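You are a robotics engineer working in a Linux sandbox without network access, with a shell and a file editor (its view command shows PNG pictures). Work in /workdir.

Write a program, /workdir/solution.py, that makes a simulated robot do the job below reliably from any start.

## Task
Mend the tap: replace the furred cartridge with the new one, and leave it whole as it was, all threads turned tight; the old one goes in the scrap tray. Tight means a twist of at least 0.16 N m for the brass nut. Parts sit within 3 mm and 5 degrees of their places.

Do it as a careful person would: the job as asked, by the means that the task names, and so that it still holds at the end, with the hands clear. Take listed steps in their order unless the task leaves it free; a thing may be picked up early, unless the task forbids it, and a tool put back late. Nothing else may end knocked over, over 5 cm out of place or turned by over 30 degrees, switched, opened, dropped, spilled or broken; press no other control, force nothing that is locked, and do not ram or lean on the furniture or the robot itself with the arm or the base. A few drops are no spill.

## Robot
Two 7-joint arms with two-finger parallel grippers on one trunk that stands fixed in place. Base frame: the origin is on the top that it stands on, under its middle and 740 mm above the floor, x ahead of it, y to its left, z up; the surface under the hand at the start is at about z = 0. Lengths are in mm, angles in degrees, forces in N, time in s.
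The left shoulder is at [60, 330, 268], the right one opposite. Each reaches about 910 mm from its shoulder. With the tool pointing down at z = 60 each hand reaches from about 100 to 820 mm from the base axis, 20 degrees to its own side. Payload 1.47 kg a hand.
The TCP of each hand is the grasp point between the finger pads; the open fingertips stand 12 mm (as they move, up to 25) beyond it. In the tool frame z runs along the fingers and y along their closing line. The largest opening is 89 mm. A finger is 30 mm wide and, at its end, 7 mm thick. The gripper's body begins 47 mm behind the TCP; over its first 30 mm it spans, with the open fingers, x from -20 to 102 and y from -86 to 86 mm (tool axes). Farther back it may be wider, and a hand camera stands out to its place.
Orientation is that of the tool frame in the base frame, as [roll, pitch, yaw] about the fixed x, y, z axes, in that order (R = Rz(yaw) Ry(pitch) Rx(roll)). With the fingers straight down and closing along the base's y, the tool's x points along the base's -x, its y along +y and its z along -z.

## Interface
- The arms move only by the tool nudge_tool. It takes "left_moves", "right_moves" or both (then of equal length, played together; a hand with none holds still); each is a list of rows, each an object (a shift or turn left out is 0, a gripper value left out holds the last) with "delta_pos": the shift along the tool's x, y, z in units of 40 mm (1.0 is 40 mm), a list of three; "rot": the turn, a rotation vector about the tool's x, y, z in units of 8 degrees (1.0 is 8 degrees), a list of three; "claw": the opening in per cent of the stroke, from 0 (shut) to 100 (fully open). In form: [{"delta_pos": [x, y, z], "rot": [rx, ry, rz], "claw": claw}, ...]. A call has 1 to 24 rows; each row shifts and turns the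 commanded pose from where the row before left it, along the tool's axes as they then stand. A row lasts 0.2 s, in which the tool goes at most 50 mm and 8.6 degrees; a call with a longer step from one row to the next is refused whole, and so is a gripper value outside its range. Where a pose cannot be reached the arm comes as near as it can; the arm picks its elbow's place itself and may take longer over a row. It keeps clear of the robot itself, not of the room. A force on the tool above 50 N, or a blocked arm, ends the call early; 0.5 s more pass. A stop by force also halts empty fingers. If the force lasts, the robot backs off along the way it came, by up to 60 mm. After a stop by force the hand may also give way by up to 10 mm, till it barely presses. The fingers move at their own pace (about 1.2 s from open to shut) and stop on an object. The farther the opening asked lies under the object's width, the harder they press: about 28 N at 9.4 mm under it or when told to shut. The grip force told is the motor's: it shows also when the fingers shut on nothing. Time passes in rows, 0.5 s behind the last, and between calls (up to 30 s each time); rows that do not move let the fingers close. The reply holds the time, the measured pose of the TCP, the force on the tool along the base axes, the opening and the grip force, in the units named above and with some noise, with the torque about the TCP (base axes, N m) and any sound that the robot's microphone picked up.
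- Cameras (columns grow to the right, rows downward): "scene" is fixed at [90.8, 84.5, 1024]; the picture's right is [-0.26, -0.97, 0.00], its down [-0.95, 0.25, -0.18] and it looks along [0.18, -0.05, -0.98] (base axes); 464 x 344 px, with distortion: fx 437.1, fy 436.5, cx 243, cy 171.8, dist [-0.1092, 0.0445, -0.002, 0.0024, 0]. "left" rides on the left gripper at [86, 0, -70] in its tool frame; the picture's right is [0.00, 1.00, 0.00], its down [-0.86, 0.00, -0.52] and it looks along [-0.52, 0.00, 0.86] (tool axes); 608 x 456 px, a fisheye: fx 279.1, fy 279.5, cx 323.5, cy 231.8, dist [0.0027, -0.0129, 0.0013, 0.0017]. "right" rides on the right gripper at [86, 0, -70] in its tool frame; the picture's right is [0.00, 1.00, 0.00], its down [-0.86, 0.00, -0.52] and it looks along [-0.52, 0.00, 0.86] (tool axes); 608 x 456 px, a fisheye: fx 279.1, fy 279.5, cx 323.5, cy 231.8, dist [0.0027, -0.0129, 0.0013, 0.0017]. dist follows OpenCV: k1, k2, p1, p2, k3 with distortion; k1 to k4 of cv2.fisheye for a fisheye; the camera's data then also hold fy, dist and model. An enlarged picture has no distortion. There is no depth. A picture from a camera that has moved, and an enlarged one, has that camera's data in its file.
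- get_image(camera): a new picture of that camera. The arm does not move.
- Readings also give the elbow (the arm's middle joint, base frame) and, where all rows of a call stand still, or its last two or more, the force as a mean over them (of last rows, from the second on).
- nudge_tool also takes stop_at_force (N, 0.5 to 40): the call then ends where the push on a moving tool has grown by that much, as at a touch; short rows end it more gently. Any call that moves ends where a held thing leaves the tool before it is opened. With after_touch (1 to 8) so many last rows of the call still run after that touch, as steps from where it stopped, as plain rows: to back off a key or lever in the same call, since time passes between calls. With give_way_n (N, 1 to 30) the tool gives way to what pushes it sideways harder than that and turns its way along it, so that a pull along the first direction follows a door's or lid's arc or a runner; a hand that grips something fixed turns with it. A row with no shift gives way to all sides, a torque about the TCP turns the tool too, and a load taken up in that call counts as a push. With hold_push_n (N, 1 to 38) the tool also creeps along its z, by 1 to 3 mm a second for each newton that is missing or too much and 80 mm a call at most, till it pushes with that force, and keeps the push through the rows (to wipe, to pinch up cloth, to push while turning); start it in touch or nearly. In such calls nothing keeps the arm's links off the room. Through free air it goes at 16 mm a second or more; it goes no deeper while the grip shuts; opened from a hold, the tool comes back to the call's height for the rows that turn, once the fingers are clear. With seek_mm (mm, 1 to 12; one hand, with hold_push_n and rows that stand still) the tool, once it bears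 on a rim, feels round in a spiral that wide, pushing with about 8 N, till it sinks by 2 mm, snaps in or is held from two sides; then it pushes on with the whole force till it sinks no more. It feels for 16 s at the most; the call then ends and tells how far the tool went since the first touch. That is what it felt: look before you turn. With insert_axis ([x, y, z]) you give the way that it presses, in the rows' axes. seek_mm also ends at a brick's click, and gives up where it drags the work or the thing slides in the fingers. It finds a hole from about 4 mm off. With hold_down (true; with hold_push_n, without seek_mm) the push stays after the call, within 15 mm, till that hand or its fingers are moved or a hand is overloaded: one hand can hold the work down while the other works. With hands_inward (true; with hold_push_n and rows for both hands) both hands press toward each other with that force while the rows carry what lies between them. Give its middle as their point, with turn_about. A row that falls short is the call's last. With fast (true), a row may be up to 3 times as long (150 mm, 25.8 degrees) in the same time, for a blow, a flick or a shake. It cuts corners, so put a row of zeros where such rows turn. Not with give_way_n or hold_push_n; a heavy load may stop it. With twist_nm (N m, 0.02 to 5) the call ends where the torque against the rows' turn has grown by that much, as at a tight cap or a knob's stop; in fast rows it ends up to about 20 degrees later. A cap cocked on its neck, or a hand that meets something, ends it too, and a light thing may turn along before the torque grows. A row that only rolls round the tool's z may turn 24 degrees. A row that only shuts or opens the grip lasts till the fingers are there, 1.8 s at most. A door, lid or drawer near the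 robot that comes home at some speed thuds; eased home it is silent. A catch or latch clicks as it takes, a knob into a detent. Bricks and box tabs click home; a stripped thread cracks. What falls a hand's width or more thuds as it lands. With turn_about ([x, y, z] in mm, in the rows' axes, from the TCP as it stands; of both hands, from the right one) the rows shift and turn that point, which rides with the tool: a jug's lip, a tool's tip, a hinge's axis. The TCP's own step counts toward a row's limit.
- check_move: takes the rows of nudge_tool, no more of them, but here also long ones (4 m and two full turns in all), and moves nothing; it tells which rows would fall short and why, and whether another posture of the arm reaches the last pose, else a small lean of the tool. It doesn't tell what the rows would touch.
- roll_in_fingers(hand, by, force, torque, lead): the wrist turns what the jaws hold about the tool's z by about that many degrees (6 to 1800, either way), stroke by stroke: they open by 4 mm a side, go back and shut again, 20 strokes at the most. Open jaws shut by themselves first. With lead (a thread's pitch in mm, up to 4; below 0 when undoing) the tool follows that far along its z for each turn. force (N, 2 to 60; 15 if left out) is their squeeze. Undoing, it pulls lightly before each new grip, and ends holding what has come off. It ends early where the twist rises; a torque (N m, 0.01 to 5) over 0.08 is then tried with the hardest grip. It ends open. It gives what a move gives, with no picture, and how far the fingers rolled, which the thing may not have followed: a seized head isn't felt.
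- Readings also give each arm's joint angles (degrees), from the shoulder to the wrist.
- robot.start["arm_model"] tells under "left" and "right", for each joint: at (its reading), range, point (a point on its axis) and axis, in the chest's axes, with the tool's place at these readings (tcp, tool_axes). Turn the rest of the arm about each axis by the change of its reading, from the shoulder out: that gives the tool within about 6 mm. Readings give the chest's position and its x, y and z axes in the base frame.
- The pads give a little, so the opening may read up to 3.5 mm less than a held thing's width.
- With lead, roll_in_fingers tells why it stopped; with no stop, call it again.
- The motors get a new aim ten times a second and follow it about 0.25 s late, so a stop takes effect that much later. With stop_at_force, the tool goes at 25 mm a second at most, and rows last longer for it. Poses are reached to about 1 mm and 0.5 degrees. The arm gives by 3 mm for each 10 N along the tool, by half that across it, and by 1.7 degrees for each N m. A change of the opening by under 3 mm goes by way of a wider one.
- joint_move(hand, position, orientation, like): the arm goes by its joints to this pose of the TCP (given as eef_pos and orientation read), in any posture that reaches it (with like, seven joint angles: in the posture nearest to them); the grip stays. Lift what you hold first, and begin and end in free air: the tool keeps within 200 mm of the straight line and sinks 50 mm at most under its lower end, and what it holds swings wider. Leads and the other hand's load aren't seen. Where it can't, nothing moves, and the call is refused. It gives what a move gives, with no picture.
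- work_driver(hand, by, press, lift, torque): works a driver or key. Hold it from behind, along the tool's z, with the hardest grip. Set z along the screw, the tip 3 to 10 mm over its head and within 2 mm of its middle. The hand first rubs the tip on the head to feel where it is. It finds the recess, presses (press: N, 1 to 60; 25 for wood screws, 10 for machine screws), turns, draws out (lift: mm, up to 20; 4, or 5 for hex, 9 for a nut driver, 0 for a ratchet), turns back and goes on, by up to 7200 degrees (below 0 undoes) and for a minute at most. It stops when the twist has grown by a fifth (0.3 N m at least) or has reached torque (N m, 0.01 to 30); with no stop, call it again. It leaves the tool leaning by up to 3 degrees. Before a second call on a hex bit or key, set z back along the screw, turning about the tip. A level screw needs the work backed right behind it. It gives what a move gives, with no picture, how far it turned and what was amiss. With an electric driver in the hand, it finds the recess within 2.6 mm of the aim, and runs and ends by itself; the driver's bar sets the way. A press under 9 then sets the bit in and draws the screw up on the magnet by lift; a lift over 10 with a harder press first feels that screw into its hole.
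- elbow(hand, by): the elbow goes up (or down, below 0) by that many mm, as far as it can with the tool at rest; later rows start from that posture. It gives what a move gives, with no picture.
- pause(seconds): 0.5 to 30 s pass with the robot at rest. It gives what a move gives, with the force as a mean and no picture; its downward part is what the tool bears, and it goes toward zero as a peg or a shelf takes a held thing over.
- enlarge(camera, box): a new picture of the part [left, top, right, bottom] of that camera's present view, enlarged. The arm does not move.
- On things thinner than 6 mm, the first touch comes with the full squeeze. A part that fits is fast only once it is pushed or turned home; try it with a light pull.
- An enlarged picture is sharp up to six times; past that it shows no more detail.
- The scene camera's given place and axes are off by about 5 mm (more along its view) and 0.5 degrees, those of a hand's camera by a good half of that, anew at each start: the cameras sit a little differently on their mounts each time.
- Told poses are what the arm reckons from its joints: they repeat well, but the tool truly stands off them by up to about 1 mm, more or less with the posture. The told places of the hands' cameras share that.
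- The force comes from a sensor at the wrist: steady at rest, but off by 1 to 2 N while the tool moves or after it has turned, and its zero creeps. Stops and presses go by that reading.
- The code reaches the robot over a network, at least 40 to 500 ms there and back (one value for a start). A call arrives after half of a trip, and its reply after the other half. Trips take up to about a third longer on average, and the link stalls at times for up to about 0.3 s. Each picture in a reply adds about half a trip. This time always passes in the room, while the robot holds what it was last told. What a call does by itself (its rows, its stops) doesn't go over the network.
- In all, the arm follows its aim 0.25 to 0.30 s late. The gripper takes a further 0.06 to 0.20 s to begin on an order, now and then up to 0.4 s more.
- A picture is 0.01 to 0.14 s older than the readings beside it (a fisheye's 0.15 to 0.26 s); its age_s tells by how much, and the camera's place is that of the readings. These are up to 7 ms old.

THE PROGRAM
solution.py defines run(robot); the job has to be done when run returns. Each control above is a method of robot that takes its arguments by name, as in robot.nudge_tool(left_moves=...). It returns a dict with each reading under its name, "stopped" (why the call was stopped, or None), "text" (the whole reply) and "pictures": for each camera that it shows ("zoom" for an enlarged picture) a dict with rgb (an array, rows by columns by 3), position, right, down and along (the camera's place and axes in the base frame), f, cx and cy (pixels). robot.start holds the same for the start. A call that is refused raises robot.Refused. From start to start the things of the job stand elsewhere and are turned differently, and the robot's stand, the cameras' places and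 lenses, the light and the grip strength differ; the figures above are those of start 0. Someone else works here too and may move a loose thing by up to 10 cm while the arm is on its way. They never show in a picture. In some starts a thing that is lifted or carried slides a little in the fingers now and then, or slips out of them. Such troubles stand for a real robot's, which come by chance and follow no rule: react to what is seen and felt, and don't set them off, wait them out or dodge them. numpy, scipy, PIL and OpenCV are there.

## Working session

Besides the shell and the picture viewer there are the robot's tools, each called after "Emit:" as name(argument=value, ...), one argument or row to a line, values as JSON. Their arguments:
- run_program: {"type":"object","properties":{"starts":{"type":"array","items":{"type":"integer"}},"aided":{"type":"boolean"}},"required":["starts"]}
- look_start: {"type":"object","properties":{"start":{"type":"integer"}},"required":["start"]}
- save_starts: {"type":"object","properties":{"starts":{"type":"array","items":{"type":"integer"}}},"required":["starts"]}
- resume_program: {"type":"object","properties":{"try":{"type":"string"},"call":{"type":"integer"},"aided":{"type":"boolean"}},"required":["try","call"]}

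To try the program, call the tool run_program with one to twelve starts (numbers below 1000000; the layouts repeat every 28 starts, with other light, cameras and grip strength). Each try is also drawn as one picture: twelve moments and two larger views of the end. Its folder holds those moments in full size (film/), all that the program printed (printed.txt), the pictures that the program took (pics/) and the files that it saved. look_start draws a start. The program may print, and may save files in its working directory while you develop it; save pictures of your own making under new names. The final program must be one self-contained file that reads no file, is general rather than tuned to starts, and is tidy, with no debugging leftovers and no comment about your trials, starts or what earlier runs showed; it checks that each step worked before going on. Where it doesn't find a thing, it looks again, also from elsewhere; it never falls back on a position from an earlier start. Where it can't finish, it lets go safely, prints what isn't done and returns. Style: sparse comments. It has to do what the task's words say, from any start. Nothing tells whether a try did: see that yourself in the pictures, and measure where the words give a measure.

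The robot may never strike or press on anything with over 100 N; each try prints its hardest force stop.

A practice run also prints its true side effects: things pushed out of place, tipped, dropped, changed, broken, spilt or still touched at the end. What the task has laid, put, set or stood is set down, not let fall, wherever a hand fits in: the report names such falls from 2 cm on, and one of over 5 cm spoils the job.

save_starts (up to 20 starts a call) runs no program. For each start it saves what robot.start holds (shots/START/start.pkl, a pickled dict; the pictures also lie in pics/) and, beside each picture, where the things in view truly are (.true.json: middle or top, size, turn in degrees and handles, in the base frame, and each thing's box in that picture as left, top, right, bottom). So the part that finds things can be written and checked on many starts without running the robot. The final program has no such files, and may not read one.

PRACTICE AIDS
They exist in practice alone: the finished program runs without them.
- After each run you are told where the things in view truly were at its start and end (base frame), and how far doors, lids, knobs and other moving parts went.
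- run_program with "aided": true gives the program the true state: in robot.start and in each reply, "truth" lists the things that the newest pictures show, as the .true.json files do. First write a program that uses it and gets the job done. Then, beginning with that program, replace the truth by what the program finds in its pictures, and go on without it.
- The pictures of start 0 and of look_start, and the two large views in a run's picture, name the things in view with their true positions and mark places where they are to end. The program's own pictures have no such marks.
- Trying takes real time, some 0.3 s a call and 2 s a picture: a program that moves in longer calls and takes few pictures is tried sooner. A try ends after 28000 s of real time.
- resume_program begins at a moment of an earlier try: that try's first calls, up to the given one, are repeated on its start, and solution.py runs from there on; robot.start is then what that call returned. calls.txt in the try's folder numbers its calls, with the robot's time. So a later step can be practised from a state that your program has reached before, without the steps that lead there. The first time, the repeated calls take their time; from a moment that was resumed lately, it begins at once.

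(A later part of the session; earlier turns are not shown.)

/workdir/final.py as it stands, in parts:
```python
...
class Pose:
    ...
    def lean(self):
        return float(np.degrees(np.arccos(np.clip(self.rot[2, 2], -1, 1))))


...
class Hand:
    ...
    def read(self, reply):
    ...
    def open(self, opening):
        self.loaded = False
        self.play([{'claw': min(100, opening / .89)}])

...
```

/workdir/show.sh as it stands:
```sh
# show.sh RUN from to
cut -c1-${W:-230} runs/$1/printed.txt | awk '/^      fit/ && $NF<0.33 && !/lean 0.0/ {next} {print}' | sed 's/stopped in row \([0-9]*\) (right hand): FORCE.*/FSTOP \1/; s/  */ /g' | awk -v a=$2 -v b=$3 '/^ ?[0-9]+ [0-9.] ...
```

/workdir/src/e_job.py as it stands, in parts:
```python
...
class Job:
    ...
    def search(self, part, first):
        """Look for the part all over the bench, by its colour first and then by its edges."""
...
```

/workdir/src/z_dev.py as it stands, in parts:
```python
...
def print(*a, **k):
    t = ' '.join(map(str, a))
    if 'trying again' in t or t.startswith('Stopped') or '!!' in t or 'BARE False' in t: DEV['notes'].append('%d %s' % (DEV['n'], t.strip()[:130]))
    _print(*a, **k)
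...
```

```bash
cd /workdir; f(){ sh show.sh $@ | sed 's/ M \[[^]]*\]//; s/head pan.*//' | cut -c1-150; }; f 018_start8 266 276; echo ...; f 018_start8 305 315; echo ....;  f 018_start11 178 230 | grep -v "^ 2[01]"; echo ...; f 018_start11 332 342; echo; f 018_start5 238 248
```

```text
266 449.6 r [289.4 170. 250.8] e [-0.35 0.3 -0.22] yaw 92.0 lean 0.4 F [-0.9 1.4 -1.3] w 44.0 J7 -21 
 fit n=267 pos [289.45 169.65 224.26] lean 0.0 yaw 91.6 match 0.57
 fit n=267 pos [289.45 169.66 224.27] lean 0.0 yaw 91.6 match 0.57
 HELD lever True [-0.99 0.53 26.01] [ 0.13 -0.04 0.34] true [289.0, 203.0, 235.0] yaw -89.0 tilt 0 @450
 fit n=268 pos [336.85 196.85 -0.35] lean 0.0 yaw 92.2 match 0.61
 TAP [336.85 196.85 -0. ] 92.2
269 453.5 r [336.1 197.7 250.7] e [-0.03 -0.31 -0.27] yaw 92.5 lean 0.4 F [-0.7 1.6 -1.4] w 44.0 J7 -22 
270 455.1 r [336.4 197.9 231.1] e [ 0.27 -0.11 0.09] yaw 92.5 lean 0.3 F [-0.3 -0.2 -0.8] w 44.0 J7 -22 
271 457.1 r [336.7 198. 223.1] e [ 0.57 -0.01 30.29] yaw 92.5 lean 0.3 F [ 0.1 -0.3 -0.9] w 44.0 J7 -22 FSTOP 7
272 465.1 r [336.3 194.9 196.8] e [ -0.4 -3.1 -26.3] yaw 92.6 lean 1.2 F [0. 0.3 0.6] w 44.0 J7 -22 the right tool went since the first touch: [-0.2, 
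 LOWER lever True [ 0.17 -3.11 -0.01]
273 466.3 r [336.3 194.9 196.7] e [ 0. 0. -0.1] yaw 92.6 lean 1.1 F [0.1 0.3 0.3] w 60.5 J7 -22 
274 468.5 r [336.1 195.4 251.8] e [-0.2 0.5 -0.2] yaw 92.6 lean 1.2 F [ 0.2 0.3 -0.1] w 60.5 J7 -23 
 fit n=275 pos [336.83 194.81 170.92] lean 2.6 yaw 91.4 match 0.58
 SEEN lever [336.83 195.26 180.91] true [336.0, 229.0, 180.0] yaw -89.0 tilt 3 @468
lever: it is not home; trying again
## let_go cpu 21
276 470.2 r [336.1 195.4 251.6] e [ 0. 0. -0.2] yaw 92.6 lean 1.2 F [ 0.1 0.1 -0.2] w 76.5 J7 -23 
...
307 517.8 r [336. 196.8 252.4] e [-0.2 0.05 -0.29] yaw 92.4 lean 0.3 F [ 0.4 -0.1 0.3] w 24.0 J7 -22 
308 519.4 r [335.8 196.9 232.5] e [-0.4 0.15 -1.05] yaw 92.4 lean 0.3 F [-0.1 0.6 -0.3] w 24.0 J7 -21 
309 522.2 r [336.4 197. 227.1] e [ 0.2 0.25 11.55] yaw 92.4 lean 0.3 F [-0.5 -0.5 0.5] w 24.0 J7 -21 FSTOP 11
310 526.1 r [336.7 196.5 221.7] e [ 0.3 -0.5 -5.4] yaw 92.6 lean 0.3 F [-0.3 -0.5 0.7] w 24.0 J7 -22 the right tool went since the first touch: [0.1, 
 LOWER cap True [ 0.5 -0.25 2.15]
311 529.9 r [336.9 196.8 219.8] e [0.2 0.3 6.1] yaw 92.6 lean 0.5 F [-2.4 -5.3 10.8] w 24.0 J7 -22 
312 531.9 r [336.8 196.2 220.7] e [ 0.1 -0.3 7. ] yaw 92.6 lean 0.5 F [ 0.1 -0.1 -0.2] w 40.0 J7 -22 
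313 533.9 r [336.7 196. 251.3] e [ 0. -0.5 -0.7] yaw 92.6 lean 0.5 F [-0.1 -0.1 -0.5] w 40.0 J7 -22 
 fit n=314 pos [337.04 195.46 192.35] lean 0.3 yaw 92.2 match 0.81
 SEEN cap [337.04 195.49 199.35] true [337.0, 195.0, 200.0] yaw -89.0 tilt 0 @534
cap: it is not home; trying again
## let_go cpu 25
315 535.8 r [336.8 196. 251.2] e [ 0.1 0. -0.1] yaw 92.6 lean 0.5 F [-0.2 -0.2 -0.4] w 60.0 J7 -22 
....
178 299.0 r [270.6 46. 181.8] e [ 0.99 -0.1 0.04] yaw 103.7 lean 0.4 F [-0.5 -0.1 -1.1] w 46.8 J7 -38 
179 300.9 r [269.9 46.1 173.4] e [ 0.29 0. 13.24] yaw 103.7 lean 0.4 F [ 0. -0.1 -1.7] w 46.8 J7 -38 FSTOP 7
180 318.4 r [271. 42.3 166.2] e [ 1.1 -3.8 -7.2] yaw 103.7 lean 0.3 F [ 5.5 -1.2 4.6] w 46.8 J7 -40 the right tool went since the first touch: [1.9, -
 LOWER nut True [ 1.39 -3.8 2.04]
## tighten cpu 14
181 320.1 r [271. 42.3 166.2] e [0. 0. 0.] yaw 103.8 lean 0.3 F [-0.2 -0.1 0.2] w 62.4 J7 -40 
182 321.1 r [266.6 45.7 161.7] e [-3.26 -0.03 -4.06] yaw 103.8 lean 0.3 F [ 0. 0. -0.1] w 62.4 J7 -40 
183 322.7 r [266.7 45.4 161.7] e [ 0.1 -0.3 0. ] yaw -166.2 lean 0.3 F [ 1.5 2.4 -1.3] w 62.4 J7 -129 
184 324.7 r [268.2 41.7 161.5] e [ 1.6 -4. -0.2] yaw -166.6 lean 0.4 F [ 2.1 -7.9 3.3] w 46.8 J7 -129 
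185 325.7 r [268.2 41.7 161.4] e [ 1.6 -4. 0.9] yaw -166.6 lean 0.4 F [ 1.7 -9. 5.6] w 46.8 J7 -129 
186 328.9 r [269.8 45.4 161.4] e [ 3.2 -0.29 1.9 ] yaw 115.0 lean 0.3 F [-0.3 -1.6 0.5] w 46.8 J7 -52 stopped in row 10 (right hand): the torque grew 
187 329.9 r [270. 45.4 161.3] e [ 0.2 0. -0.1] yaw 112.0 lean 0.4 F [-0.8 -2.4 0.5] w 46.8 J7 -49 
188 330.9 r [270.1 45.5 161.3] e [ 0.3 0.1 -0.1] yaw 108.8 lean 0.4 F [-1.2 -1.9 0.6] w 46.8 J7 -46 
189 331.9 r [270.2 45.5 161.3] e [ 0.4 0.1 -0.1] yaw 106.1 lean 0.4 F [-1.2 -1.9 0.7] w 46.8 J7 -43 
190 332.9 r [270.4 45.4 161.2] e [ 0.6 0. -0.2] yaw 102.9 lean 0.4 F [-1.2 -2.2 0.8] w 46.8 J7 -40 
191 334.0 r [270.5 45.4 161.2] e [ 0.7 0. -0.2] yaw 99.8 lean 0.4 F [ 2.1 -0.5 1. ] w 46.8 J7 -37 
192 335.0 r [270.6 45.4 161.2] e [ 0.8 0. -0.2] yaw 97.1 lean 0.3 F [ 2.6 -0.2 0.8] w 46.8 J7 -35 
193 336.0 r [270.8 45.4 161.2] e [ 1. 0. -0.2] yaw 94.1 lean 0.3 F [ 2.8 -0.5 0.8] w 46.8 J7 -32 
194 337.0 r [270.9 45.4 161.2] e [ 1.1 0. -0.2] yaw 90.9 lean 0.3 F [ 2.9 -0.6 1. ] w 46.8 J7 -28 
195 338.0 r [270.9 45.2 161.1] e [ 1.1 -0.2 -0.3] yaw 88.0 lean 0.3 F [ 2.4 -0.9 0.9] w 46.8 J7 -26 
196 339.0 r [271.1 45.2 161.1] e [ 1.3 -0.2 -0.3] yaw 84.8 lean 0.3 F [ 2.5 -0.7 0.9] w 46.8 J7 -22 
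197 340.0 r [271.2 45.2 161.1] e [ 1.4 -0.2 -0.3] yaw 82.0 lean 0.2 F [ 2. -0.3 1.1] w 46.8 J7 -20 
198 341.1 r [271.3 45.1 161.1] e [ 1.5 -0.3 -0.3] yaw 79.1 lean 0.2 F [ 2.3 -0.4 1.1] w 46.8 J7 -17 
199 342.1 r [271.4 45.1 161.1] e [ 1.6 -0.3 -0.3] yaw 76.0 lean 0.2 F [ 3.7 -1.4 1.2] w 46.8 J7 -14 
200 343.1 r [271.9 45.2 160.9] e [ 2.1 -0.2 -0.5] yaw 72.7 lean 0.2 F [ 3.9 -1.6 1.3] w 46.8 J7 -10 
201 344.7 r [272. 45.2 160.8] e [ 2.2 -0.2 -0.6] yaw 72.8 lean 0.2 F [-1.7 -3. 1. ] w 62.4 J7 -11 
202 345.7 r [269.5 46. 164.4] e [-0.36 0.27 -0.36] yaw 72.8 lean 0.2 F [-1.5 -2.9 0.9] w 62.4 J7 -10 
203 347.5 r [269.5 46. 164.4] e [0. 0. 0.] yaw -167.5 lean 0.1 F [ 0.1 -0.1 -0.2] w 62.4 J7 -130 
204 349.5 r [271.2 42.5 164.1] e [ 1.7 -3.5 -0.3] yaw -168.0 lean 0.3 F [ 0.6 -6.1 0.6] w 47.2 J7 -129 
205 356.5 r [270.7 42.7 163.1] e [ 1.2 -3.3 -0.3] yaw -47.6 lean 0.1 F [-0.3 -7.8 1.1] w 47.2 J7 109 
206 358.2 r [270.7 42.7 163. ] e [ 1.2 -3.3 -0.4] yaw -47.5 lean 0.1 F [-1.4 -3.3 1.4] w 61.6 J7 109 
207 359.0 r [270.3 45. 165. ] e [ 0.44 -0.73 1.24] yaw -47.5 lean 0.1 F [-1.5 -3.1 0.9] w 61.6 J7 109 
208 361.9 r [269.9 45.1 164.7] e [-0.18 -0.27 0.32] yaw -168.0 lean 0.3 F [ 0.5 0.1 -0.3] w 61.6 J7 -129 
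209 363.9 r [270.8 42.9 164.4] e [ 0.72 -2.47 0.02] yaw -168.3 lean 0.3 F [ 0.9 -6.6 2.3] w 46.8 J7 -129 
210 369.7 r [270.7 42.9 163.6] e [ 0.62 -2.47 0.22] yaw -47.9 lean 0.0 F [-2. -8.5 1.6] w 46.8 J7 108 
211 371.3 r [270.7 42.8 163.5] e [ 0.62 -2.57 0.12] yaw -47.9 lean 0.0 F [-2.1 -3. 1.3] w 62.4 J7 108 
212 372.1 r [269.5 45.5 164.7] e [-0.36 -0.23 0.99] yaw -47.8 lean 0.0 F [-2.3 -3.2 1.7] w 62.4 J7 109 
213 375.1 r [270.1 45.4 165.5] e [ 0.36 -0.26 1.46] yaw -168.9 lean 0.1 F [0.2 0.1 0.5] w 62.4 J7 -130 
214 377.1 r [270.9 42.9 165.3] e [ 1.16 -2.76 1.26] yaw -169.4 lean 0.2 F [ 0.5 -6.2 2.9] w 47.6 J7 -129 
215 382.5 r [270.4 43. 164.2] e [ 0.66 -2.66 1.16] yaw -49.1 lean 0.0 F [-0.6 -8.1 1.4] w 47.6 J7 109 
216 384.2 r [270.4 43. 164.1] e [ 0.66 -2.66 1.06] yaw -49.1 lean 0.1 F [-1.4 -2.5 1.4] w 62.0 J7 109 
217 385.0 r [270.4 45.4 166.5] e [ 0.54 -0.33 2.79] yaw -49.1 lean 0.1 F [-1.9 -2.6 1.2] w 62.0 J7 109 
218 387.8 r [270.2 45.6 166.2] e [ 0.2 -0.05 1.79] yaw -169.3 lean 0.1 F [0.3 0.1 0. ] w 62.0 J7 -130 
219 389.8 r [271.2 43.2 166.2] e [ 1.2 -2.45 1.79] yaw -169.8 lean 0.2 F [ 0.7 -6.2 2.6] w 47.2 J7 -129 
220 395.1 r [270.2 43.4 165.3] e [ 0.2 -2.25 1.89] yaw -32.0 lean 0.1 F [-2.9 -2.7 1.6] w 46.8 J7 92 stopped in row 24 (right hand): the torque grew b
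221 396.1 r [270.2 43.5 165.2] e [ 0. 0.1 -0.1] yaw -34.4 lean 0.1 F [-2.3 -3.2 1.8] w 46.8 J7 94 
222 397.1 r [270.2 43.5 165.2] e [ 0. 0.1 -0.1] yaw -37.5 lean 0.1 F [-2.1 -3.1 1.4] w 46.8 J7 97 
223 398.1 r [270.1 43.6 165.2] e [-0.1 0.2 -0.1] yaw -40.6 lean 0.1 F [-1.7 -3.3 1.5] w 46.8 J7 100 
224 399.2 r [270.2 43.6 165.2] e [ 0. 0.2 -0.1] yaw -43.3 lean 0.1 F [-1.5 -3.1 1.6] w 46.8 J7 103 
225 400.2 r [270.2 43.7 165.2] e [ 0. 0.3 -0.1] yaw -46.5 lean 0.1 F [-1.4 -3.2 1.9] w 46.8 J7 106 
226 401.2 r [270.2 43.7 165.2] e [ 0. 0.3 -0.1] yaw -49.1 lean 0.1 F [-1.5 -3. 1.4] w 46.8 J7 109 
227 402.4 r [270.2 43.7 165.1] e [ 0. 0.3 -0.2] yaw -49.6 lean 0.1 F [-1.9 -2.9 1.6] w 62.4 J7 109 
228 404.8 r [269.8 43.3 251.7] e [-0.4 -0.1 -0.3] yaw -49.6 lean 0.1 F [-1.9 -2.9 1.6] w 62.4 J7 108 
 fit n=229 pos [270.99 42.9 126.52] lean 0.1 yaw 103.9 match 0.67
 SEEN nut [270.97 42.92 143.02] true [271.0, 43.0, 144.0] yaw -39.0 tilt 0 @405
nut: it is not home; trying again
## let_go cpu 14
230 406.5 r [269.8 43.3 251.6] e [ 0. 0. -0.1] yaw -49.6 lean 0.2 F [-2. -3. 1.4] w 78.4 J7 108 
...
332 598.8 r [277.4 18.5 267.8] e [-0.11 -0.37 0.29] yaw 103.7 lean 0.2 F [ 0.2 0.8 -0.5] w 54.0 J7 -50 
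 fit n=333 pos [277.7 19.07 224.75] lean 0.7 yaw 103.7 match 0.69
 HELD shroud True [-0.19 0.06 43.24] [ 0.05 0.2 -0. ] true [278.0, 19.0, 249.0] yaw -31.0 tilt 0 @599
 fit n=334 pos [271.59 43.78 -0.47] lean 0.0 yaw 103.8 match 0.51
 TAP [271.59 43.78 -0. ] 103.8
335 601.4 r [271.2 44. 267.3] e [-0.21 -0.08 -0.28] yaw 103.7 lean 0.2 F [ 0.2 0.3 -0.7] w 54.0 J7 -46 
336 604.8 r [271.3 44. 207.5] e [-0.11 -0.08 0.27] yaw 103.7 lean 0.2 F [-0.4 0. 0.1] w 54.0 J7 -45 
337 606.7 r [271.4 44.1 201. ] e [-0.01 0.02 38.77] yaw 103.7 lean 0.2 F [-0.1 -0.3 0.1] w 54.0 J7 -45 FSTOP 7
338 626.3 r [273.3 38.3 164.6] e [ 1.9 -5.8 -36.4] yaw 101.3 lean 0.1 F [-4. -0.2 8.6] w 54.0 J7 -43 the right tool went since the first touch: [1.6, 
 LOWER shroud True [ 1.89 -5.78 -1.63]
339 628.3 r [273.1 38. 164.6] e [-0.2 -0.3 0. ] yaw 101.3 lean 0.1 F [ 0.4 0. -0.1] w 70.0 J7 -43 
340 630.8 r [274.3 37.1 248.1] e [ 1. -1.2 -3.9] yaw 101.8 lean 0.4 F [ 0.1 0. -0.2] w 70.0 J7 -45 
 fit n=341 pos [273.55 38.22 122.45] lean 0.1 yaw 103.8 match 0.72
 SEEN shroud [273.57 38.26 145.45] true [273.0, 38.0, 146.0] yaw -34.0 tilt 0 @631
shroud: it is not home; trying again
## let_go cpu 18
342 632.4 r [273.6 37.7 248. ] e [-0.7 0.6 -0.1] yaw 101.8 lean 0.7 F [ 0.1 0. -0.5] w 86.0 J7 -45 

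238 517.5 r [179.8 95.7 27.1] e [-0.23 0.32 1.39] yaw 94.6 lean 0.3 F [0.5 1.2 1.9] w 68.0 J7 -2 
239 519.9 r [179.8 95.6 25.7] e [-0.18 0.14 -0.36] yaw 94.6 lean 0.1 F [ 0.4 -0.1 -0.2] w 43.9 J7 -2 
240 523.3 r [179.6 95.2 250.4] e [-0.38 -0.26 -0.39] yaw 94.6 lean 0.1 F [ 0.3 0.2 -1.2] w 43.9 J7 -25 
## mount lever cpu 17
241 526.0 r [336.8 168.7 250.2] e [-0.49 -0.53 -0.59] yaw 95.2 lean 0.3 F [ 0.3 0. -1.1] w 43.9 J7 -23 
 fit n=242 pos [336.47 170.71 225.18] lean 1.0 yaw 95.2 match 0.54
 fit n=242 pos [336.47 170.71 225.17] lean 1.0 yaw 93.4 match 0.58
 HELD lever True [ 2.88 -0.45 25.07] [0.15 0.36 1.72] true [334.0, 205.0, 236.0] yaw -87.0 tilt 0 @526
 fit n=243 pos [383.08 198.68 -0.42] lean 0.0 yaw 95.3 match 0.46
 TAP [383.08 198.68 -0. ] 95.3
244 531.1 r [384.2 195.6 250.6] e [ 0.41 0.12 -0.04] yaw 96.9 lean 0.3 F [-0.1 0.5 -1.1] w 43.6 J7 -26 
245 533.3 r [383.9 194.7 229.7] e [ 0.11 -0.78 -0.38] yaw 96.9 lean 0.3 F [ 0.4 0.3 -1.1] w 43.6 J7 -26 
246 538.5 r [383.6 195.3 196.6] e [-0.19 -0.18 4.72] yaw 96.9 lean 0.3 F [-0.4 -0.5 0.4] w 43.6 J7 -25 FSTOP 20
 LOWER lever True [-0.19 -0.18 0.72]
247 540.1 r [383.6 195.3 196.5] e [ 0. 0. -0.1] yaw 96.9 lean 0.3 F [-0.1 -0.3 -0.3] w 59.1 J7 -25 
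248 542.6 r [383.7 195.2 252.3] e [ 0.1 -0.1 0.3] yaw 96.9 lean 0.3 F [-0.2 -0.4 0. ] w 59.1 J7 -26 
 fit n=249 pos [382.99 197.5 171.03] lean 2.2 yaw 94.2 match 0.54
 SEEN lever [382.99 197.89 181.02] true [382.0, 232.0, 180.0] yaw -88.0 tilt 2 @543
## take cap cpu 19
```

```bash
cd /workdir; cat > stat1.py <<'EOF'
import re,sys,glob,numpy as np
np.set_printoptions(precision=2,suppress=True,linewidth=200)
def vec(s): return np.array(s.split(),float)
for f in sorted(glob.glob('runs/%s_start*/'%sys.argv[1]), key=lambda s:int(re.findall(r'start(\d+)',s)[0])):
    import os
    L=open(f+('log.txt' if os.path.exists(f+'log.txt') else 'printed.txt')).read().split('\n'); out=[]; out2=[]; fit=None; seen=None; grasp=None; w0=0; tap=None
    for l in L:
        m=re.search(r'fit n=\d+ pos \[(.*?)\]',l)
        if m: fit=vec(m[1])
        m=re.match(r' *\d+ +[\d.]+ r \[(.*?)\].*yaw (\S+) lean.* w (\S+)',l)
        if m:
            pos,yaw,w=vec(m[1]),np.radians(float(m[2])),float(m[3])
            R=np.array([[np.cos(yaw),np.sin(yaw),0],[np.sin(yaw),-np.cos(yaw),0],[0,0,-1]])
            if seen is not None and w<w0-15 and grasp is None: grasp=R@(seen-pos)
            w0=w
        if l.startswith('   CAL'): cal=l[7:48]
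        if l.startswith('   TAP'): tap=fit
        if l.startswith('   SEEN') and 'None' not in l:
            seen=fit; grasp=None
            if tap is not None:
                d=R@(seen-tap); out2.append('%s(%.1f,%.1f|%.1f)'%(l.split()[1][:3],d[0],d[1],tap[2])); tap=None
        m=re.match(r'   HELD (.*?) True \[(.*?)\]',l)
        if m and grasp is not None:
            d=vec(m[2])-grasp; out.append('%s(%.1f,%.1f,%.1f)'%(m[1][:3],*d)); grasp=None; seen=None
    print(f[9:-1],cal); print('  held-seen',' '.join(out[:11])); print('  after-tap',' '.join(out2[:6]))
EOF
python3 stat1.py 018
```

```text
start1 [-0.62 -1.16  2.45  0.04  0.03  0.03] [26
  held-seen cap(-0.5,-1.2,0.1) lev(0.1,-0.8,-0.1) shr(-0.5,-1.0,0.1) nut(-1.3,-1.4,0.6) fur(0.1,-0.5,0.3) new(-0.5,-1.6,-0.7) new(7.3,-1.5,9.2) new(-0.1,-1.1,0.3) nut(0.2,-0.6,-0.0)
  after-tap new(-0.7,-0.0|-0.5)
start3 [ 0.21 -3.18  0.86 -0.18  0.12  0.01] [30
  held-seen cap(-1.0,0.3,0.2) lev(-0.8,0.2,-0.2) shr(-1.0,0.4,-0.0) nut(0.6,-0.1,-0.1) fur(-0.6,0.9,0.4) new(-0.7,1.2,0.2) nut(-0.6,0.5,-0.3) shr(0.0,0.2,-0.2) lev(-0.6,0.9,-0.3)
  after-tap new(0.6,-0.1|-0.3) nut(0.2,0.3|-0.5) shr(0.4,-0.1|-0.1) lev(0.4,0.2|-0.2)
start4 [-1.42 -0.19  4.86  0.27 -0.12 -0.03] [35
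  held-seen cap(0.2,-1.0,0.6) lev(0.3,-0.6,-0.2) shr(0.6,0.2,-0.0) nut(-0.1,-0.5,0.1) fur(-0.0,-0.5,0.2) new(-0.2,-0.8,-0.1) new(7.1,-0.6,10.1) new(0.3,-0.4,0.5) nut(0.2,-0.4,0.3)
  after-tap new(-0.8,-0.3|-0.2)
start5 [-0.4  -0.81  3.53  0.09 -0.14 -0.25] [38
  held-seen cap(0.6,-1.0,-0.3) lev(0.5,-0.8,-0.0) shr(0.2,-0.3,-0.8) nut(0.2,0.3,7.7) fur(1.3,0.2,-0.1) new(0.9,-0.6,0.5) nut(0.7,0.1,0.3) shr(0.5,-0.4,-0.0) lev(3.1,-0.7,-0.7) cap(0.6,-0.2,0.3)
  after-tap new(-0.7,0.2|-0.3) nut(-0.0,-0.6|-0.1) shr(0.1,0.0|0.4) lev(-1.2,-0.2|-0.4) cap(-0.3,0.1|0.9)
start7 [ 0.04 -1.41 -3.13 -0.07 -0.16 -0.09] [30
  held-seen cap(-0.9,0.1,0.6) lev(-0.3,0.6,0.1) shr(-1.1,0.4,0.2) nut(-0.0,0.1,0.7) fur(-0.6,0.4,0.4) new(-1.0,0.4,0.7) nut(-1.1,0.5,0.3) shr(-0.6,0.7,0.1)
  after-tap new(0.4,0.1|-0.1) nut(0.1,0.3|-0.6) shr(-0.1,0.6|-0.2)
start8 [2.58 0.8  2.84 0.27 0.17 0.09] [336.72 1
  held-seen cap(-1.0,0.3,0.1) lev(-0.7,0.2,0.1) shr(-0.5,-0.3,-0.2) nut(-0.8,0.3,-0.3) fur(-0.5,0.2,0.3) new(-0.5,1.2,0.1) nut(-0.3,0.5,-0.1) shr(-0.4,0.3,-0.4) lev(-0.7,0.4,-0.0) lev(-0.5,0.6,-0.2) cap(-1.0,0.3,0.8)
  after-tap new(-0.1,-0.2|-0.3) nut(0.1,0.1|-0.6) shr(0.6,0.2|-0.2) lev(-2.0,-0.1|-0.3) lev(0.3,0.0|-0.0) cap(-0.2,0.4|-1.1)
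start9 [ 0.61 -1.05  2.99  0.11 -0.06 -0.05] [31
  held-seen cap(-0.6,-0.2,0.4) lev(-0.3,0.4,-0.1) shr(-1.1,0.7,-0.2) nut(-1.1,-0.5,5.3) fur(-0.5,-0.1,0.0) new(-0.7,0.4,0.6) nut(-0.3,0.5,3.5)
  after-tap new(0.2,0.2|0.1)
start10 [ 0.32 -1.07 -2.5   0.05 -0.25 -0.13] [37
  held-seen cap(-0.1,-0.6,0.4) lev(0.6,-0.1,0.0) shr(0.6,-0.4,0.9) nut(1.2,0.3,0.2) fur(0.5,-0.0,0.6) new(0.2,-0.5,1.2) nut(0.5,-0.3,1.0) shr(0.5,-0.3,0.2) lev(1.2,0.9,0.0) cap(0.9,-0.7,-1.4)
  after-tap new(-0.5,-0.2|-0.8) nut(-0.1,-0.1|-0.3) shr(-0.5,-0.8|0.2) lev(-0.2,0.1|-0.5) cap(-0.2,0.5|-0.5)
start11 [-2.65  0.67  1.68  0.04 -0.27 -0.09] [26
  held-seen cap(-0.4,-0.3,0.5) lev(0.4,0.6,0.1) shr(-0.4,0.5,0.1) nut(-1.4,-0.3,0.7) fur(-0.4,0.1,0.8) new(-0.2,-0.1,0.8) nut(-0.4,0.8,0.2) nut(-1.9,-0.3,0.2) shr(-0.4,-0.2,0.7) shr(0.3,-0.1,0.2) lev(-0.2,-0.2,0.3)
  after-tap new(0.1,0.5|-0.5) nut(2.9,1.0|-0.5) nut(-0.0,-0.3|0.1) shr(-5.8,0.8|-0.5) shr(0.1,0.3|-0.1) lev(0.2,0.2|-0.9)
start12 [-0.01  0.39  1.81 -0.    0.18  0.1 ] [36
  held-seen cap(-1.8,-0.1,0.4) lev(-0.5,-0.5,-0.1) shr(-0.3,-0.4,0.0) nut(-2.6,-0.7,0.7) fur(-0.9,-1.3,0.7) new(-0.6,-0.5,0.4) nut(-1.2,-0.4,-0.4) nut(5.6,-0.9,10.2) nut(-0.4,-0.3,-0.3) shr(-0.3,-0.4,-0.1) lev(-0.1,-0.2,-0.4)
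  after-tap new(-0.1,0.3|-0.3) nut(-0.0,0.2|-0.5) shr(0.3,0.4|-0.1) lev(0.1,0.8|-0.9) cap(-155.4,-94.0|0.3) cap(-156.7,-94.2|-0.3)
start13 [-1.25 -0.32  3.35  0.34  0.24  0.16] [30
  held-seen cap(-0.5,-0.5,0.1) lev(-0.2,-0.5,0.0) shr(-0.1,-0.0,-0.1) nut(-0.6,-0.4,-1.0) fur(-0.1,-0.1,-0.0) new(0.1,-0.3,0.3) nut(0.1,-0.7,-0.2) shr(-0.1,0.5,-0.1) lev(0.2,-0.2,0.1) cap(-0.2,0.6,0.1)
  after-tap new(0.2,0.6|-0.7) nut(-0.3,0.2|-0.6) shr(-0.3,0.5|-0.1) lev(-1.6,-1.1|-0.4) cap(-0.3,0.5|0.1)
start28 [-1.65  2.63 -1.7   0.05  0.29  0.17] [31
  held-seen cap(-0.4,0.6,-0.2) lev(0.2,0.3,0.2) shr(-1.1,-0.0,0.2) nut(0.7,0.8,-0.3) fur(-0.0,0.5,-0.2) new(-0.1,-0.1,0.2) nut(0.3,0.2,-0.5) shr(0.4,0.2,-0.2) lev(0.2,0.7,-0.1) cap(-0.5,0.6,-0.0)
  after-tap new(-0.6,-0.5|-0.4) nut(-0.0,0.1|-0.2) shr(0.5,-0.3|-0.7) lev(0.5,-0.3|-0.9) cap(-0.5,0.4|-0.6)
```

```bash
cd /workdir && ls && cat build.sh && wc -l src/*.py && cat src/a_geom.py src/b_vision.py
```

```text
__pycache__
build.sh
dev.py
exp.py
final.py
last.sh
lib.py
mont.py
pics
runs
shapes_tmp.py
shots
show.sh
solution.py
src
src_017
start0
stat1.py
t1.py
t2.py
t2b.py
t3.py
t4.py
t5.py
t6.py
t7.py
v
cd /workdir; cat src/a_geom.py src/b_vision.py src/c_hand.py src/d_bench.py src/e_job.py > final.py
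cp final.py solution.py
for f in "$@"; do cat src/$f >> solution.py; done
python3 -m pyflakes solution.py 2>/dev/null | head; python3 -c "import solution" && wc -l solution.py
   78 src/a_geom.py
  208 src/aided.py
  261 src/b_vision.py
  110 src/c_hand.py
  105 src/d_bench.py
  542 src/e_job.py
   18 src/x_reach.py
   19 src/x_survey.py
   75 src/z_dev.py
 1416 total
"""Replace the cartridge of a mixer tap, with the right hand and its camera."""
from dataclasses import dataclass, replace
from functools import cached_property

import cv2
import numpy as np
from scipy import ndimage
from scipy.optimize import least_squares
from scipy.spatial.transform import Rotation

X, Y, UP = np.eye(3)
FLAT = X + Y


def turn(vector):
    return Rotation.from_rotvec(np.array(vector, float), degrees=True).as_matrix()


def turn_of(rot):
    return Rotation.from_matrix(rot).as_rotvec(degrees=True)


def unit(v):
    return v / (np.linalg.norm(v, axis=-1, keepdims=True) + 1e-12)


def wrap(angle):
    return (angle + 180) % 360 - 180


def heading(v):
    return float(np.degrees(np.arctan2(v[1], v[0])))


def toward(yaw):
    return np.array([np.cos(np.radians(yaw)), np.sin(np.radians(yaw)), 0])


def down(yaw):
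    """Fingers straight down, with the hand camera on the side that yaw names."""
    return turn(UP * yaw) @ np.diag([1., -1, -1])


@dataclass(frozen=True, eq=False)
class Pose:
    pos: np.ndarray
    rot: np.ndarray

    def __call__(self, points):
        return np.asarray(points, float) @ self.rot.T + self.pos

    def __matmul__(self, other):
        return Pose(self(other.pos), self.rot @ other.rot)

    def inverse(self):
        return Pose(-self.pos @ self.rot, self.rot.T)

    def shifted(self, by):
        return Pose(self.pos + by, self.rot)

    @property
    def yaw(self):
        return heading(self.rot[:, 0])

    @property
    def lean(self):
        return float(np.degrees(np.arccos(np.clip(self.rot[2, 2], -1, 1))))


def upright(pos, yaw=0.):
    return Pose(np.array(pos, float), turn(UP * yaw))


def lying(pos, yaw):
    """A turned part on its side, with its top toward yaw."""
    return Pose(np.array(pos, float), turn(UP * yaw) @ turn(Y * 90))


@dataclass(frozen=True, eq=False)
class Shape:
    """A turned body: its outer profile and sharp rims as (radius, height), in mm."""
    profile: tuple
    rims: tuple
    bore: float = 0.
    lines: tuple = ()
    bar: tuple = ((0, 0, 0), (0, 0, 0))

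    @property
    def radius(self):
        return max(r for r, _ in self.profile)

    @property
    def height(self):
        return self.profile[-1][1]

    def hides(self, points):
        radii, heights = np.array(self.profile).T
        r, z = np.hypot(points[..., 0], points[..., 1]), points[..., 2]
        solid = r < np.interp(z, heights, radii) - .15
        solid &= (r > self.bore + .15 * np.sign(self.bore)) & (z > heights[0] + .1) & (z < heights[-1] - .1)
        return solid | ((points > self.bar[0]) & (points < self.bar[1])).all(-1)

    def edges(self, eye):
        points, tangents = [], []
        for r, z in self.rims:
            a = np.linspace(0, 2 * np.pi, int(24 + 1.5 * r), endpoint=False)
            points.append(np.c_[r * np.cos(a), r * np.sin(a), np.full_like(a, z)])
            tangents.append(np.c_[-np.sin(a), np.cos(a), 0 * a])
        lines = list(self.lines)
        for (r, z0), (r1, z1) in zip(self.profile, self.profile[1:]):
            if r == r1 and z1 - z0 > 6 and np.hypot(*eye[:2]) > 1.2 * r:
                for sign in (-1, 1):
                    side = r * toward(heading(eye) + sign * np.degrees(np.arccos(r / np.hypot(*eye[:2]))))
                    lines.append((side + UP * (z0 + 1), side + UP * (z1 - 1)))
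        for a, b in np.array(lines, float).reshape(-1, 2, 3):
            n = int(np.linalg.norm(b - a) / 3.5) + 2
            points.append(np.linspace(a, b, n))
            tangents.append(np.tile(unit(b - a), (n, 1)))
        return np.vstack(points), np.vstack(tangents)


def visible_edges(stack, eye):
    """Edge points and tangents of (shape, height) pairs on one axis, seen from eye."""
    found = [(shape.edges(eye - UP * z), z) for shape, z in stack]
    points = np.vstack([p + UP * z for (p, _), z in found])
    tangents = np.vstack([t for (_, t), _ in found])
    rays = points[:, None] + unit(eye - points)[:, None] * np.geomspace(.6, 110, 28)[:, None]
    hidden = np.any([shape.hides(rays - UP * z).any(1) for shape, z in stack], 0)
    return points[~hidden], tangents[~hidden]


@dataclass(frozen=True, eq=False)
class Fit:
    pose: Pose
    match: float


class View:
    """One picture, its camera, and the fitting of shapes to its edges."""
    BINS = 12

    def __init__(self, picture, mount_error):
        self.data, self.rgb = picture, np.asarray(picture['rgb'])
        self.told = Pose(np.array(picture['position'], float),
                         np.array([picture['right'], picture['down'], picture['along']], float).T)
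        self.remount(mount_error)
        self.focal = np.array([picture['f'], picture.get('fy') or picture['f']])
        self.centre = np.array([picture['cx'], picture['cy']])
        self.fisheye = picture.get('model') == 'fisheye'
        self.spread_maps = {}

    def remount(self, error):
        self.camera = self.told @ Pose(np.array(error[:3]), turn(error[3:]))

    def lens_angle(self, t):
        k = self.data['dist']
        return t * (1 + t ** 2 * (k[0] + t ** 2 * (k[1] + t ** 2 * (k[2] + t ** 2 * k[3]))))

    def project(self, points):
        p = (points - self.camera.pos) @ self.camera.rot
        if self.fisheye:
            r = np.hypot(p[..., 0], p[..., 1]) + 1e-9
            scale = self.lens_angle(np.arctan2(r, p[..., 2])) / r
        else:
            scale = 1 / np.maximum(p[..., 2], 1)
        return p[..., :2] * scale[..., None] * self.focal + self.centre

    @staticmethod
    def sample(image, pixels):
        return ndimage.map_coordinates(image, [pixels[..., 1], pixels[..., 0]], order=1)

    def inside(self, pixels, margin=3):
        return ((pixels > margin) & (pixels < np.array(self.rgb.shape[1::-1]) - margin - 1)).all(-1)

    def colours(self, points):
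        """Log red/green, log blue/green and log green at points; NaN outside the picture."""
        logs = np.log(cv2.GaussianBlur(self.rgb.astype(np.float32), (0, 0), .8) + 8)
        pixels = self.project(points)
        red, green, blue = (self.sample(logs[..., k], pixels) for k in range(3))
        return np.where(self.inside(pixels)[..., None], np.stack([red - green, blue - green, green], -1), np.nan)

    @cached_property
    def tensor(self):
        image = np.sqrt(self.rgb.astype(np.float32) / 255)
        grey = image.mean(2, keepdims=True)
        image = cv2.GaussianBlur(grey + 1.7 * (image - grey), (0, 0), .7 if self.fisheye else 1.2)
        gx, gy = (cv2.Sobel(image, cv2.CV_32F, dx, 1 - dx, scale=1 / 8) for dx in (1, 0))
        return [(a * b).mean(2) for a, b in ((gx, gx), (gx, gy), (gy, gy))]

    @staticmethod
    def strength(xx, xy, yy, nx, ny):
        across = xx * nx * nx + 2 * xy * nx * ny + yy * ny * ny
        return np.sqrt(np.maximum(across - 5 * (xx + yy - across), 0))

    @cached_property
    def direction_maps(self):
        maps = []
        for a in np.arange(self.BINS) * np.pi / self.BINS:
            s = self.strength(*self.tensor, float(np.cos(a)), float(np.sin(a)))
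            maps.append(s * s / (s * s + .012 ** 2))
        return maps

    def spread(self, reach):
        if reach not in self.spread_maps:
            kernel = cv2.getStructuringElement(cv2.MORPH_ELLIPSE, (2 * reach + 1,) * 2)
            self.spread_maps[reach] = np.pad([cv2.dilate(m, kernel) for m in self.direction_maps], ((0, 0), (1, 1), (1, 1)))
        return self.spread_maps[reach]

    def outline(self, stack, pose):
        points, tangents = visible_edges(stack, pose.inverse()(self.camera.pos))
        pixels = self.project(pose(points))
        along = unit(self.project(pose(points + .1 * tangents)) - pixels)
        return points, pixels, np.c_[-along[:, 1], along[:, 0]]

    def pixels_per_mm(self, point):
        return np.linalg.norm(self.project(point + self.camera.rot[:, 0]) - self.project(point))

    def scan(self, stack, pose, reach, step):
        """Best of the shifts on a grid; reach gives three half-widths as vectors."""
        steps = [np.linspace(-1, 1, 2 * int(np.ceil(np.linalg.norm(r) / step)) + 1) for r in reach]
        shifts = np.stack(np.meshgrid(*steps), -1).reshape(-1, 3) @ np.array(reach)
        points, _, normals = self.outline(stack, pose)
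        keep = slice(None, None, len(points) // 130 + 1)
        bins = np.rint(np.arctan2(normals[keep, 1], normals[keep, 0]) * self.BINS / np.pi).astype(int) % self.BINS
        points = pose(points[keep])
        maps = self.spread(int(np.clip(round(.45 * step * self.pixels_per_mm(points.mean(0))), 0, 10)))
        scores = []
        for chunk in np.array_split(shifts, len(shifts) // 4000 + 1):
            pixels = np.rint(self.project(points + chunk[:, None])).astype(int) + 1
            u, v = np.clip(pixels[..., 0], 0, maps.shape[2] - 1), np.clip(pixels[..., 1], 0, maps.shape[1] - 1)
            scores.append(maps[bins, v, u].mean(1))
        scores = np.concatenate(scores)
        return Fit(pose.shifted(shifts[scores.argmax()]), float(scores.max()))

    def nearest_edges(self, pixels, normals, reach):
        offsets = np.arange(-reach - 1, reach + 1.1, .5)
        probes = pixels[:, None] + normals[:, None] * offsets[:, None]
        s = self.strength(*(self.sample(t, probes) for t in self.tensor), normals[:, :1], normals[:, 1:])
        a, b, c = s[:, :-2], s[:, 1:-1], s[:, 2:]
        worth = (b >= a) * (b > c) * b * b / (b * b + .008 ** 2) * self.inside(pixels)[:, None]
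        rows, best = np.arange(len(s)), (worth * np.exp(-(offsets[1:-1] / reach) ** 2)).argmax(1)
        a, b, c = a[rows, best], b[rows, best], c[rows, best]
        return offsets[best + 1] + .25 * (a - c) / np.minimum(a - 2 * b + c, -1e-9), worth[rows, best]

    def refine(self, stack, pose, play, frame=np.eye(3), reach=1.5):
        """Least-squares fit; play gives the likely shifts (mm) and turns (degrees) in frame."""
        play, total = np.array(play, float), np.zeros(6)
        pivot = UP * (stack[-1][1] + stack[-1][0].height / 2)
        scale = self.pixels_per_mm(pose(pivot))

        def moved(pose, by):
            rot = turn(frame @ by[3:]) @ pose.rot
            return Pose(pose(pivot) + frame @ by[:3] - rot @ pivot, rot)

        for window in np.geomspace(max(reach * scale, 2.5), 2, 6):
            points, pixels, normals = self.outline(stack, pose)
            gaps, worth = self.nearest_edges(pixels, normals, window)
            slopes = np.array([((self.project(moved(pose, .01 * e)(points)) - pixels) * normals).sum(1) * 100
                               for e in np.eye(6)]).T * play
            step = np.zeros(6)
            for _ in range(5):
                weights = worth / (1 + ((gaps - slopes @ step) / (.3 * window)) ** 2) ** 2 / (.5 * window) ** 2
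                step = np.linalg.solve(slopes.T @ (slopes * weights[:, None]) + np.eye(6), slopes.T @ (gaps * weights) - total)
            total += step
            pose = moved(pose, step * play)
        _, pixels, normals = self.outline(stack, pose)
        gaps, worth = self.nearest_edges(pixels, normals, 2)
        return Fit(pose, float(np.mean(worth * np.exp(-(gaps / max(1., .2 * scale)) ** 2))))

    def best_fit(self, stack, guesses, play):
        """Scan round every guess, and fit from the three most promising."""
        reach = np.diag([2 * play[0], 2 * play[1], 0.])
        scans = sorted((self.scan(stack, pose, reach, max(play[0] / 4, 1.5)) for pose in guesses), key=lambda f: -f.match)
        close = np.minimum(play, [3, 3, 4, 5, 5, 5])
        return max((self.fit(stack, scan.pose, close) for scan in scans[:3]), key=lambda f: f.match)

    def fit(self, stack, pose, play, frame=np.eye(3)):
        """Scan twice the play round pose, then refine."""
        reach = 2 * np.array(play[:3], float)
        step = max(reach.max() / 10, .7)
        while True:
            pose = self.scan(stack, pose, (frame * reach).T, step).pose
            if step < 1:
                return self.refine(stack, pose, play, frame)
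            reach, step = np.minimum(reach, 2.5 * step), max(step / 2, .7)


def overhang(opening):
    """How far the fingertips stand beyond the TCP."""
    return float(np.interp(opening, [0, 10, 24, 35, 44, 54, 70, 89], [24.6, 25.3, 25.3, 24.9, 23.8, 22.4, 18.8, 12.2]))


@dataclass(frozen=True, eq=False)
class Part:
    name: str
    shape: Shape
    seat: float  # height of its foot on the tap
    entry: float  # height of its foot where the fit becomes close
    hold: float  # fingertips above its foot
    tint: str

    @property
    def stack(self):
        return [(self.shape, 0)]

    @property
    def width(self):
        return 2 * self.shape.radius

    @property
    def middle(self):
        return UP * self.shape.height / 2

    @property
    def grip(self):
        """The tool's pose in the part's frame, when it is held from above."""
        return Pose(UP * (self.hold + overhang(self.width)), down(0))


CARTRIDGE = Shape(((16.3, 0), (17.5, 1.2), (17.5, 38.7), (16.4, 40), (12, 40.01), (12, 52.4), (10.5, 54), (5, 54.01),
                   (5, 82.8), (3.8, 84)),
                  ((17.5, 1.2), (17.5, 9.8), (17.5, 38.7), (12, 40), (12, 52.4), (5, 54), (5, 82.8), (3.8, 84)))
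HANDLE = tuple(((24, y, 15), (87, y, 15)) for y in (-9, 9)) + (((89, -7, 15), (89, 7, 15)),)
OLD = Part('furred cartridge', CARTRIDGE, 117, 135, 23, 'brown')
NEW = replace(OLD, name='new cartridge', tint='blue')
NUT = Part('nut', Shape(((23.75, 0), (23.75, 32), (22.75, 33)),
                        ((23.75, 0), (23.75, 32), (22.75, 33), (12.6, 33)), 12.6), 127.4, 141, 13, 'yellow')
SHROUD = Part('shroud', Shape(((27, 0), (27, 39), (25, 43), (20, 46)),
                              ((27, 0), (27, 39), (25, 43), (20, 46), (12.8, 46)), 12.8), 123, 160, 20, 'chrome')
LEVER = Part('lever', Shape(((22, 0), (22, 17), (19, 20)), ((22, 17), (19, 20), (5.4, 20)), 5.4, HANDLE,
                            ((22, -8.8, 2), (88, 8.8, 14.8))), 170.8, 201, 2, 'chrome')
CAP = Part('cap', Shape(((12, 0), (12, 12), (10, 14)), ((12, 0), (12, 12), (10, 14))), 191, 201, 2.5, 'red')
NECK = (Shape(((27, 0), (27, 63), (20.2, 63.01), (20.2, 75)), ((27, 63), (17.9, 73.8), (19.1, 75), (20.2, 75)), 17.9), 60)
STEM = (Shape(((5, 0), (5, 8.8), (3.8, 10)), ((5, 8.8), (3.8, 10))), 191)
PLATE_TOP, BOARD_TOP, TRAY_FLOOR = 45.5, 8., 4.
PLATE = (Shape(((27, 0), (27.1, 120)), (), lines=tuple(
    line for s in (-1, 1) for line in (((-67, 70 * s, 0), (67, 70 * s, 0)), ((75 * s, -62, 0), (75 * s, 62, 0))))), PLATE_TOP)
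```

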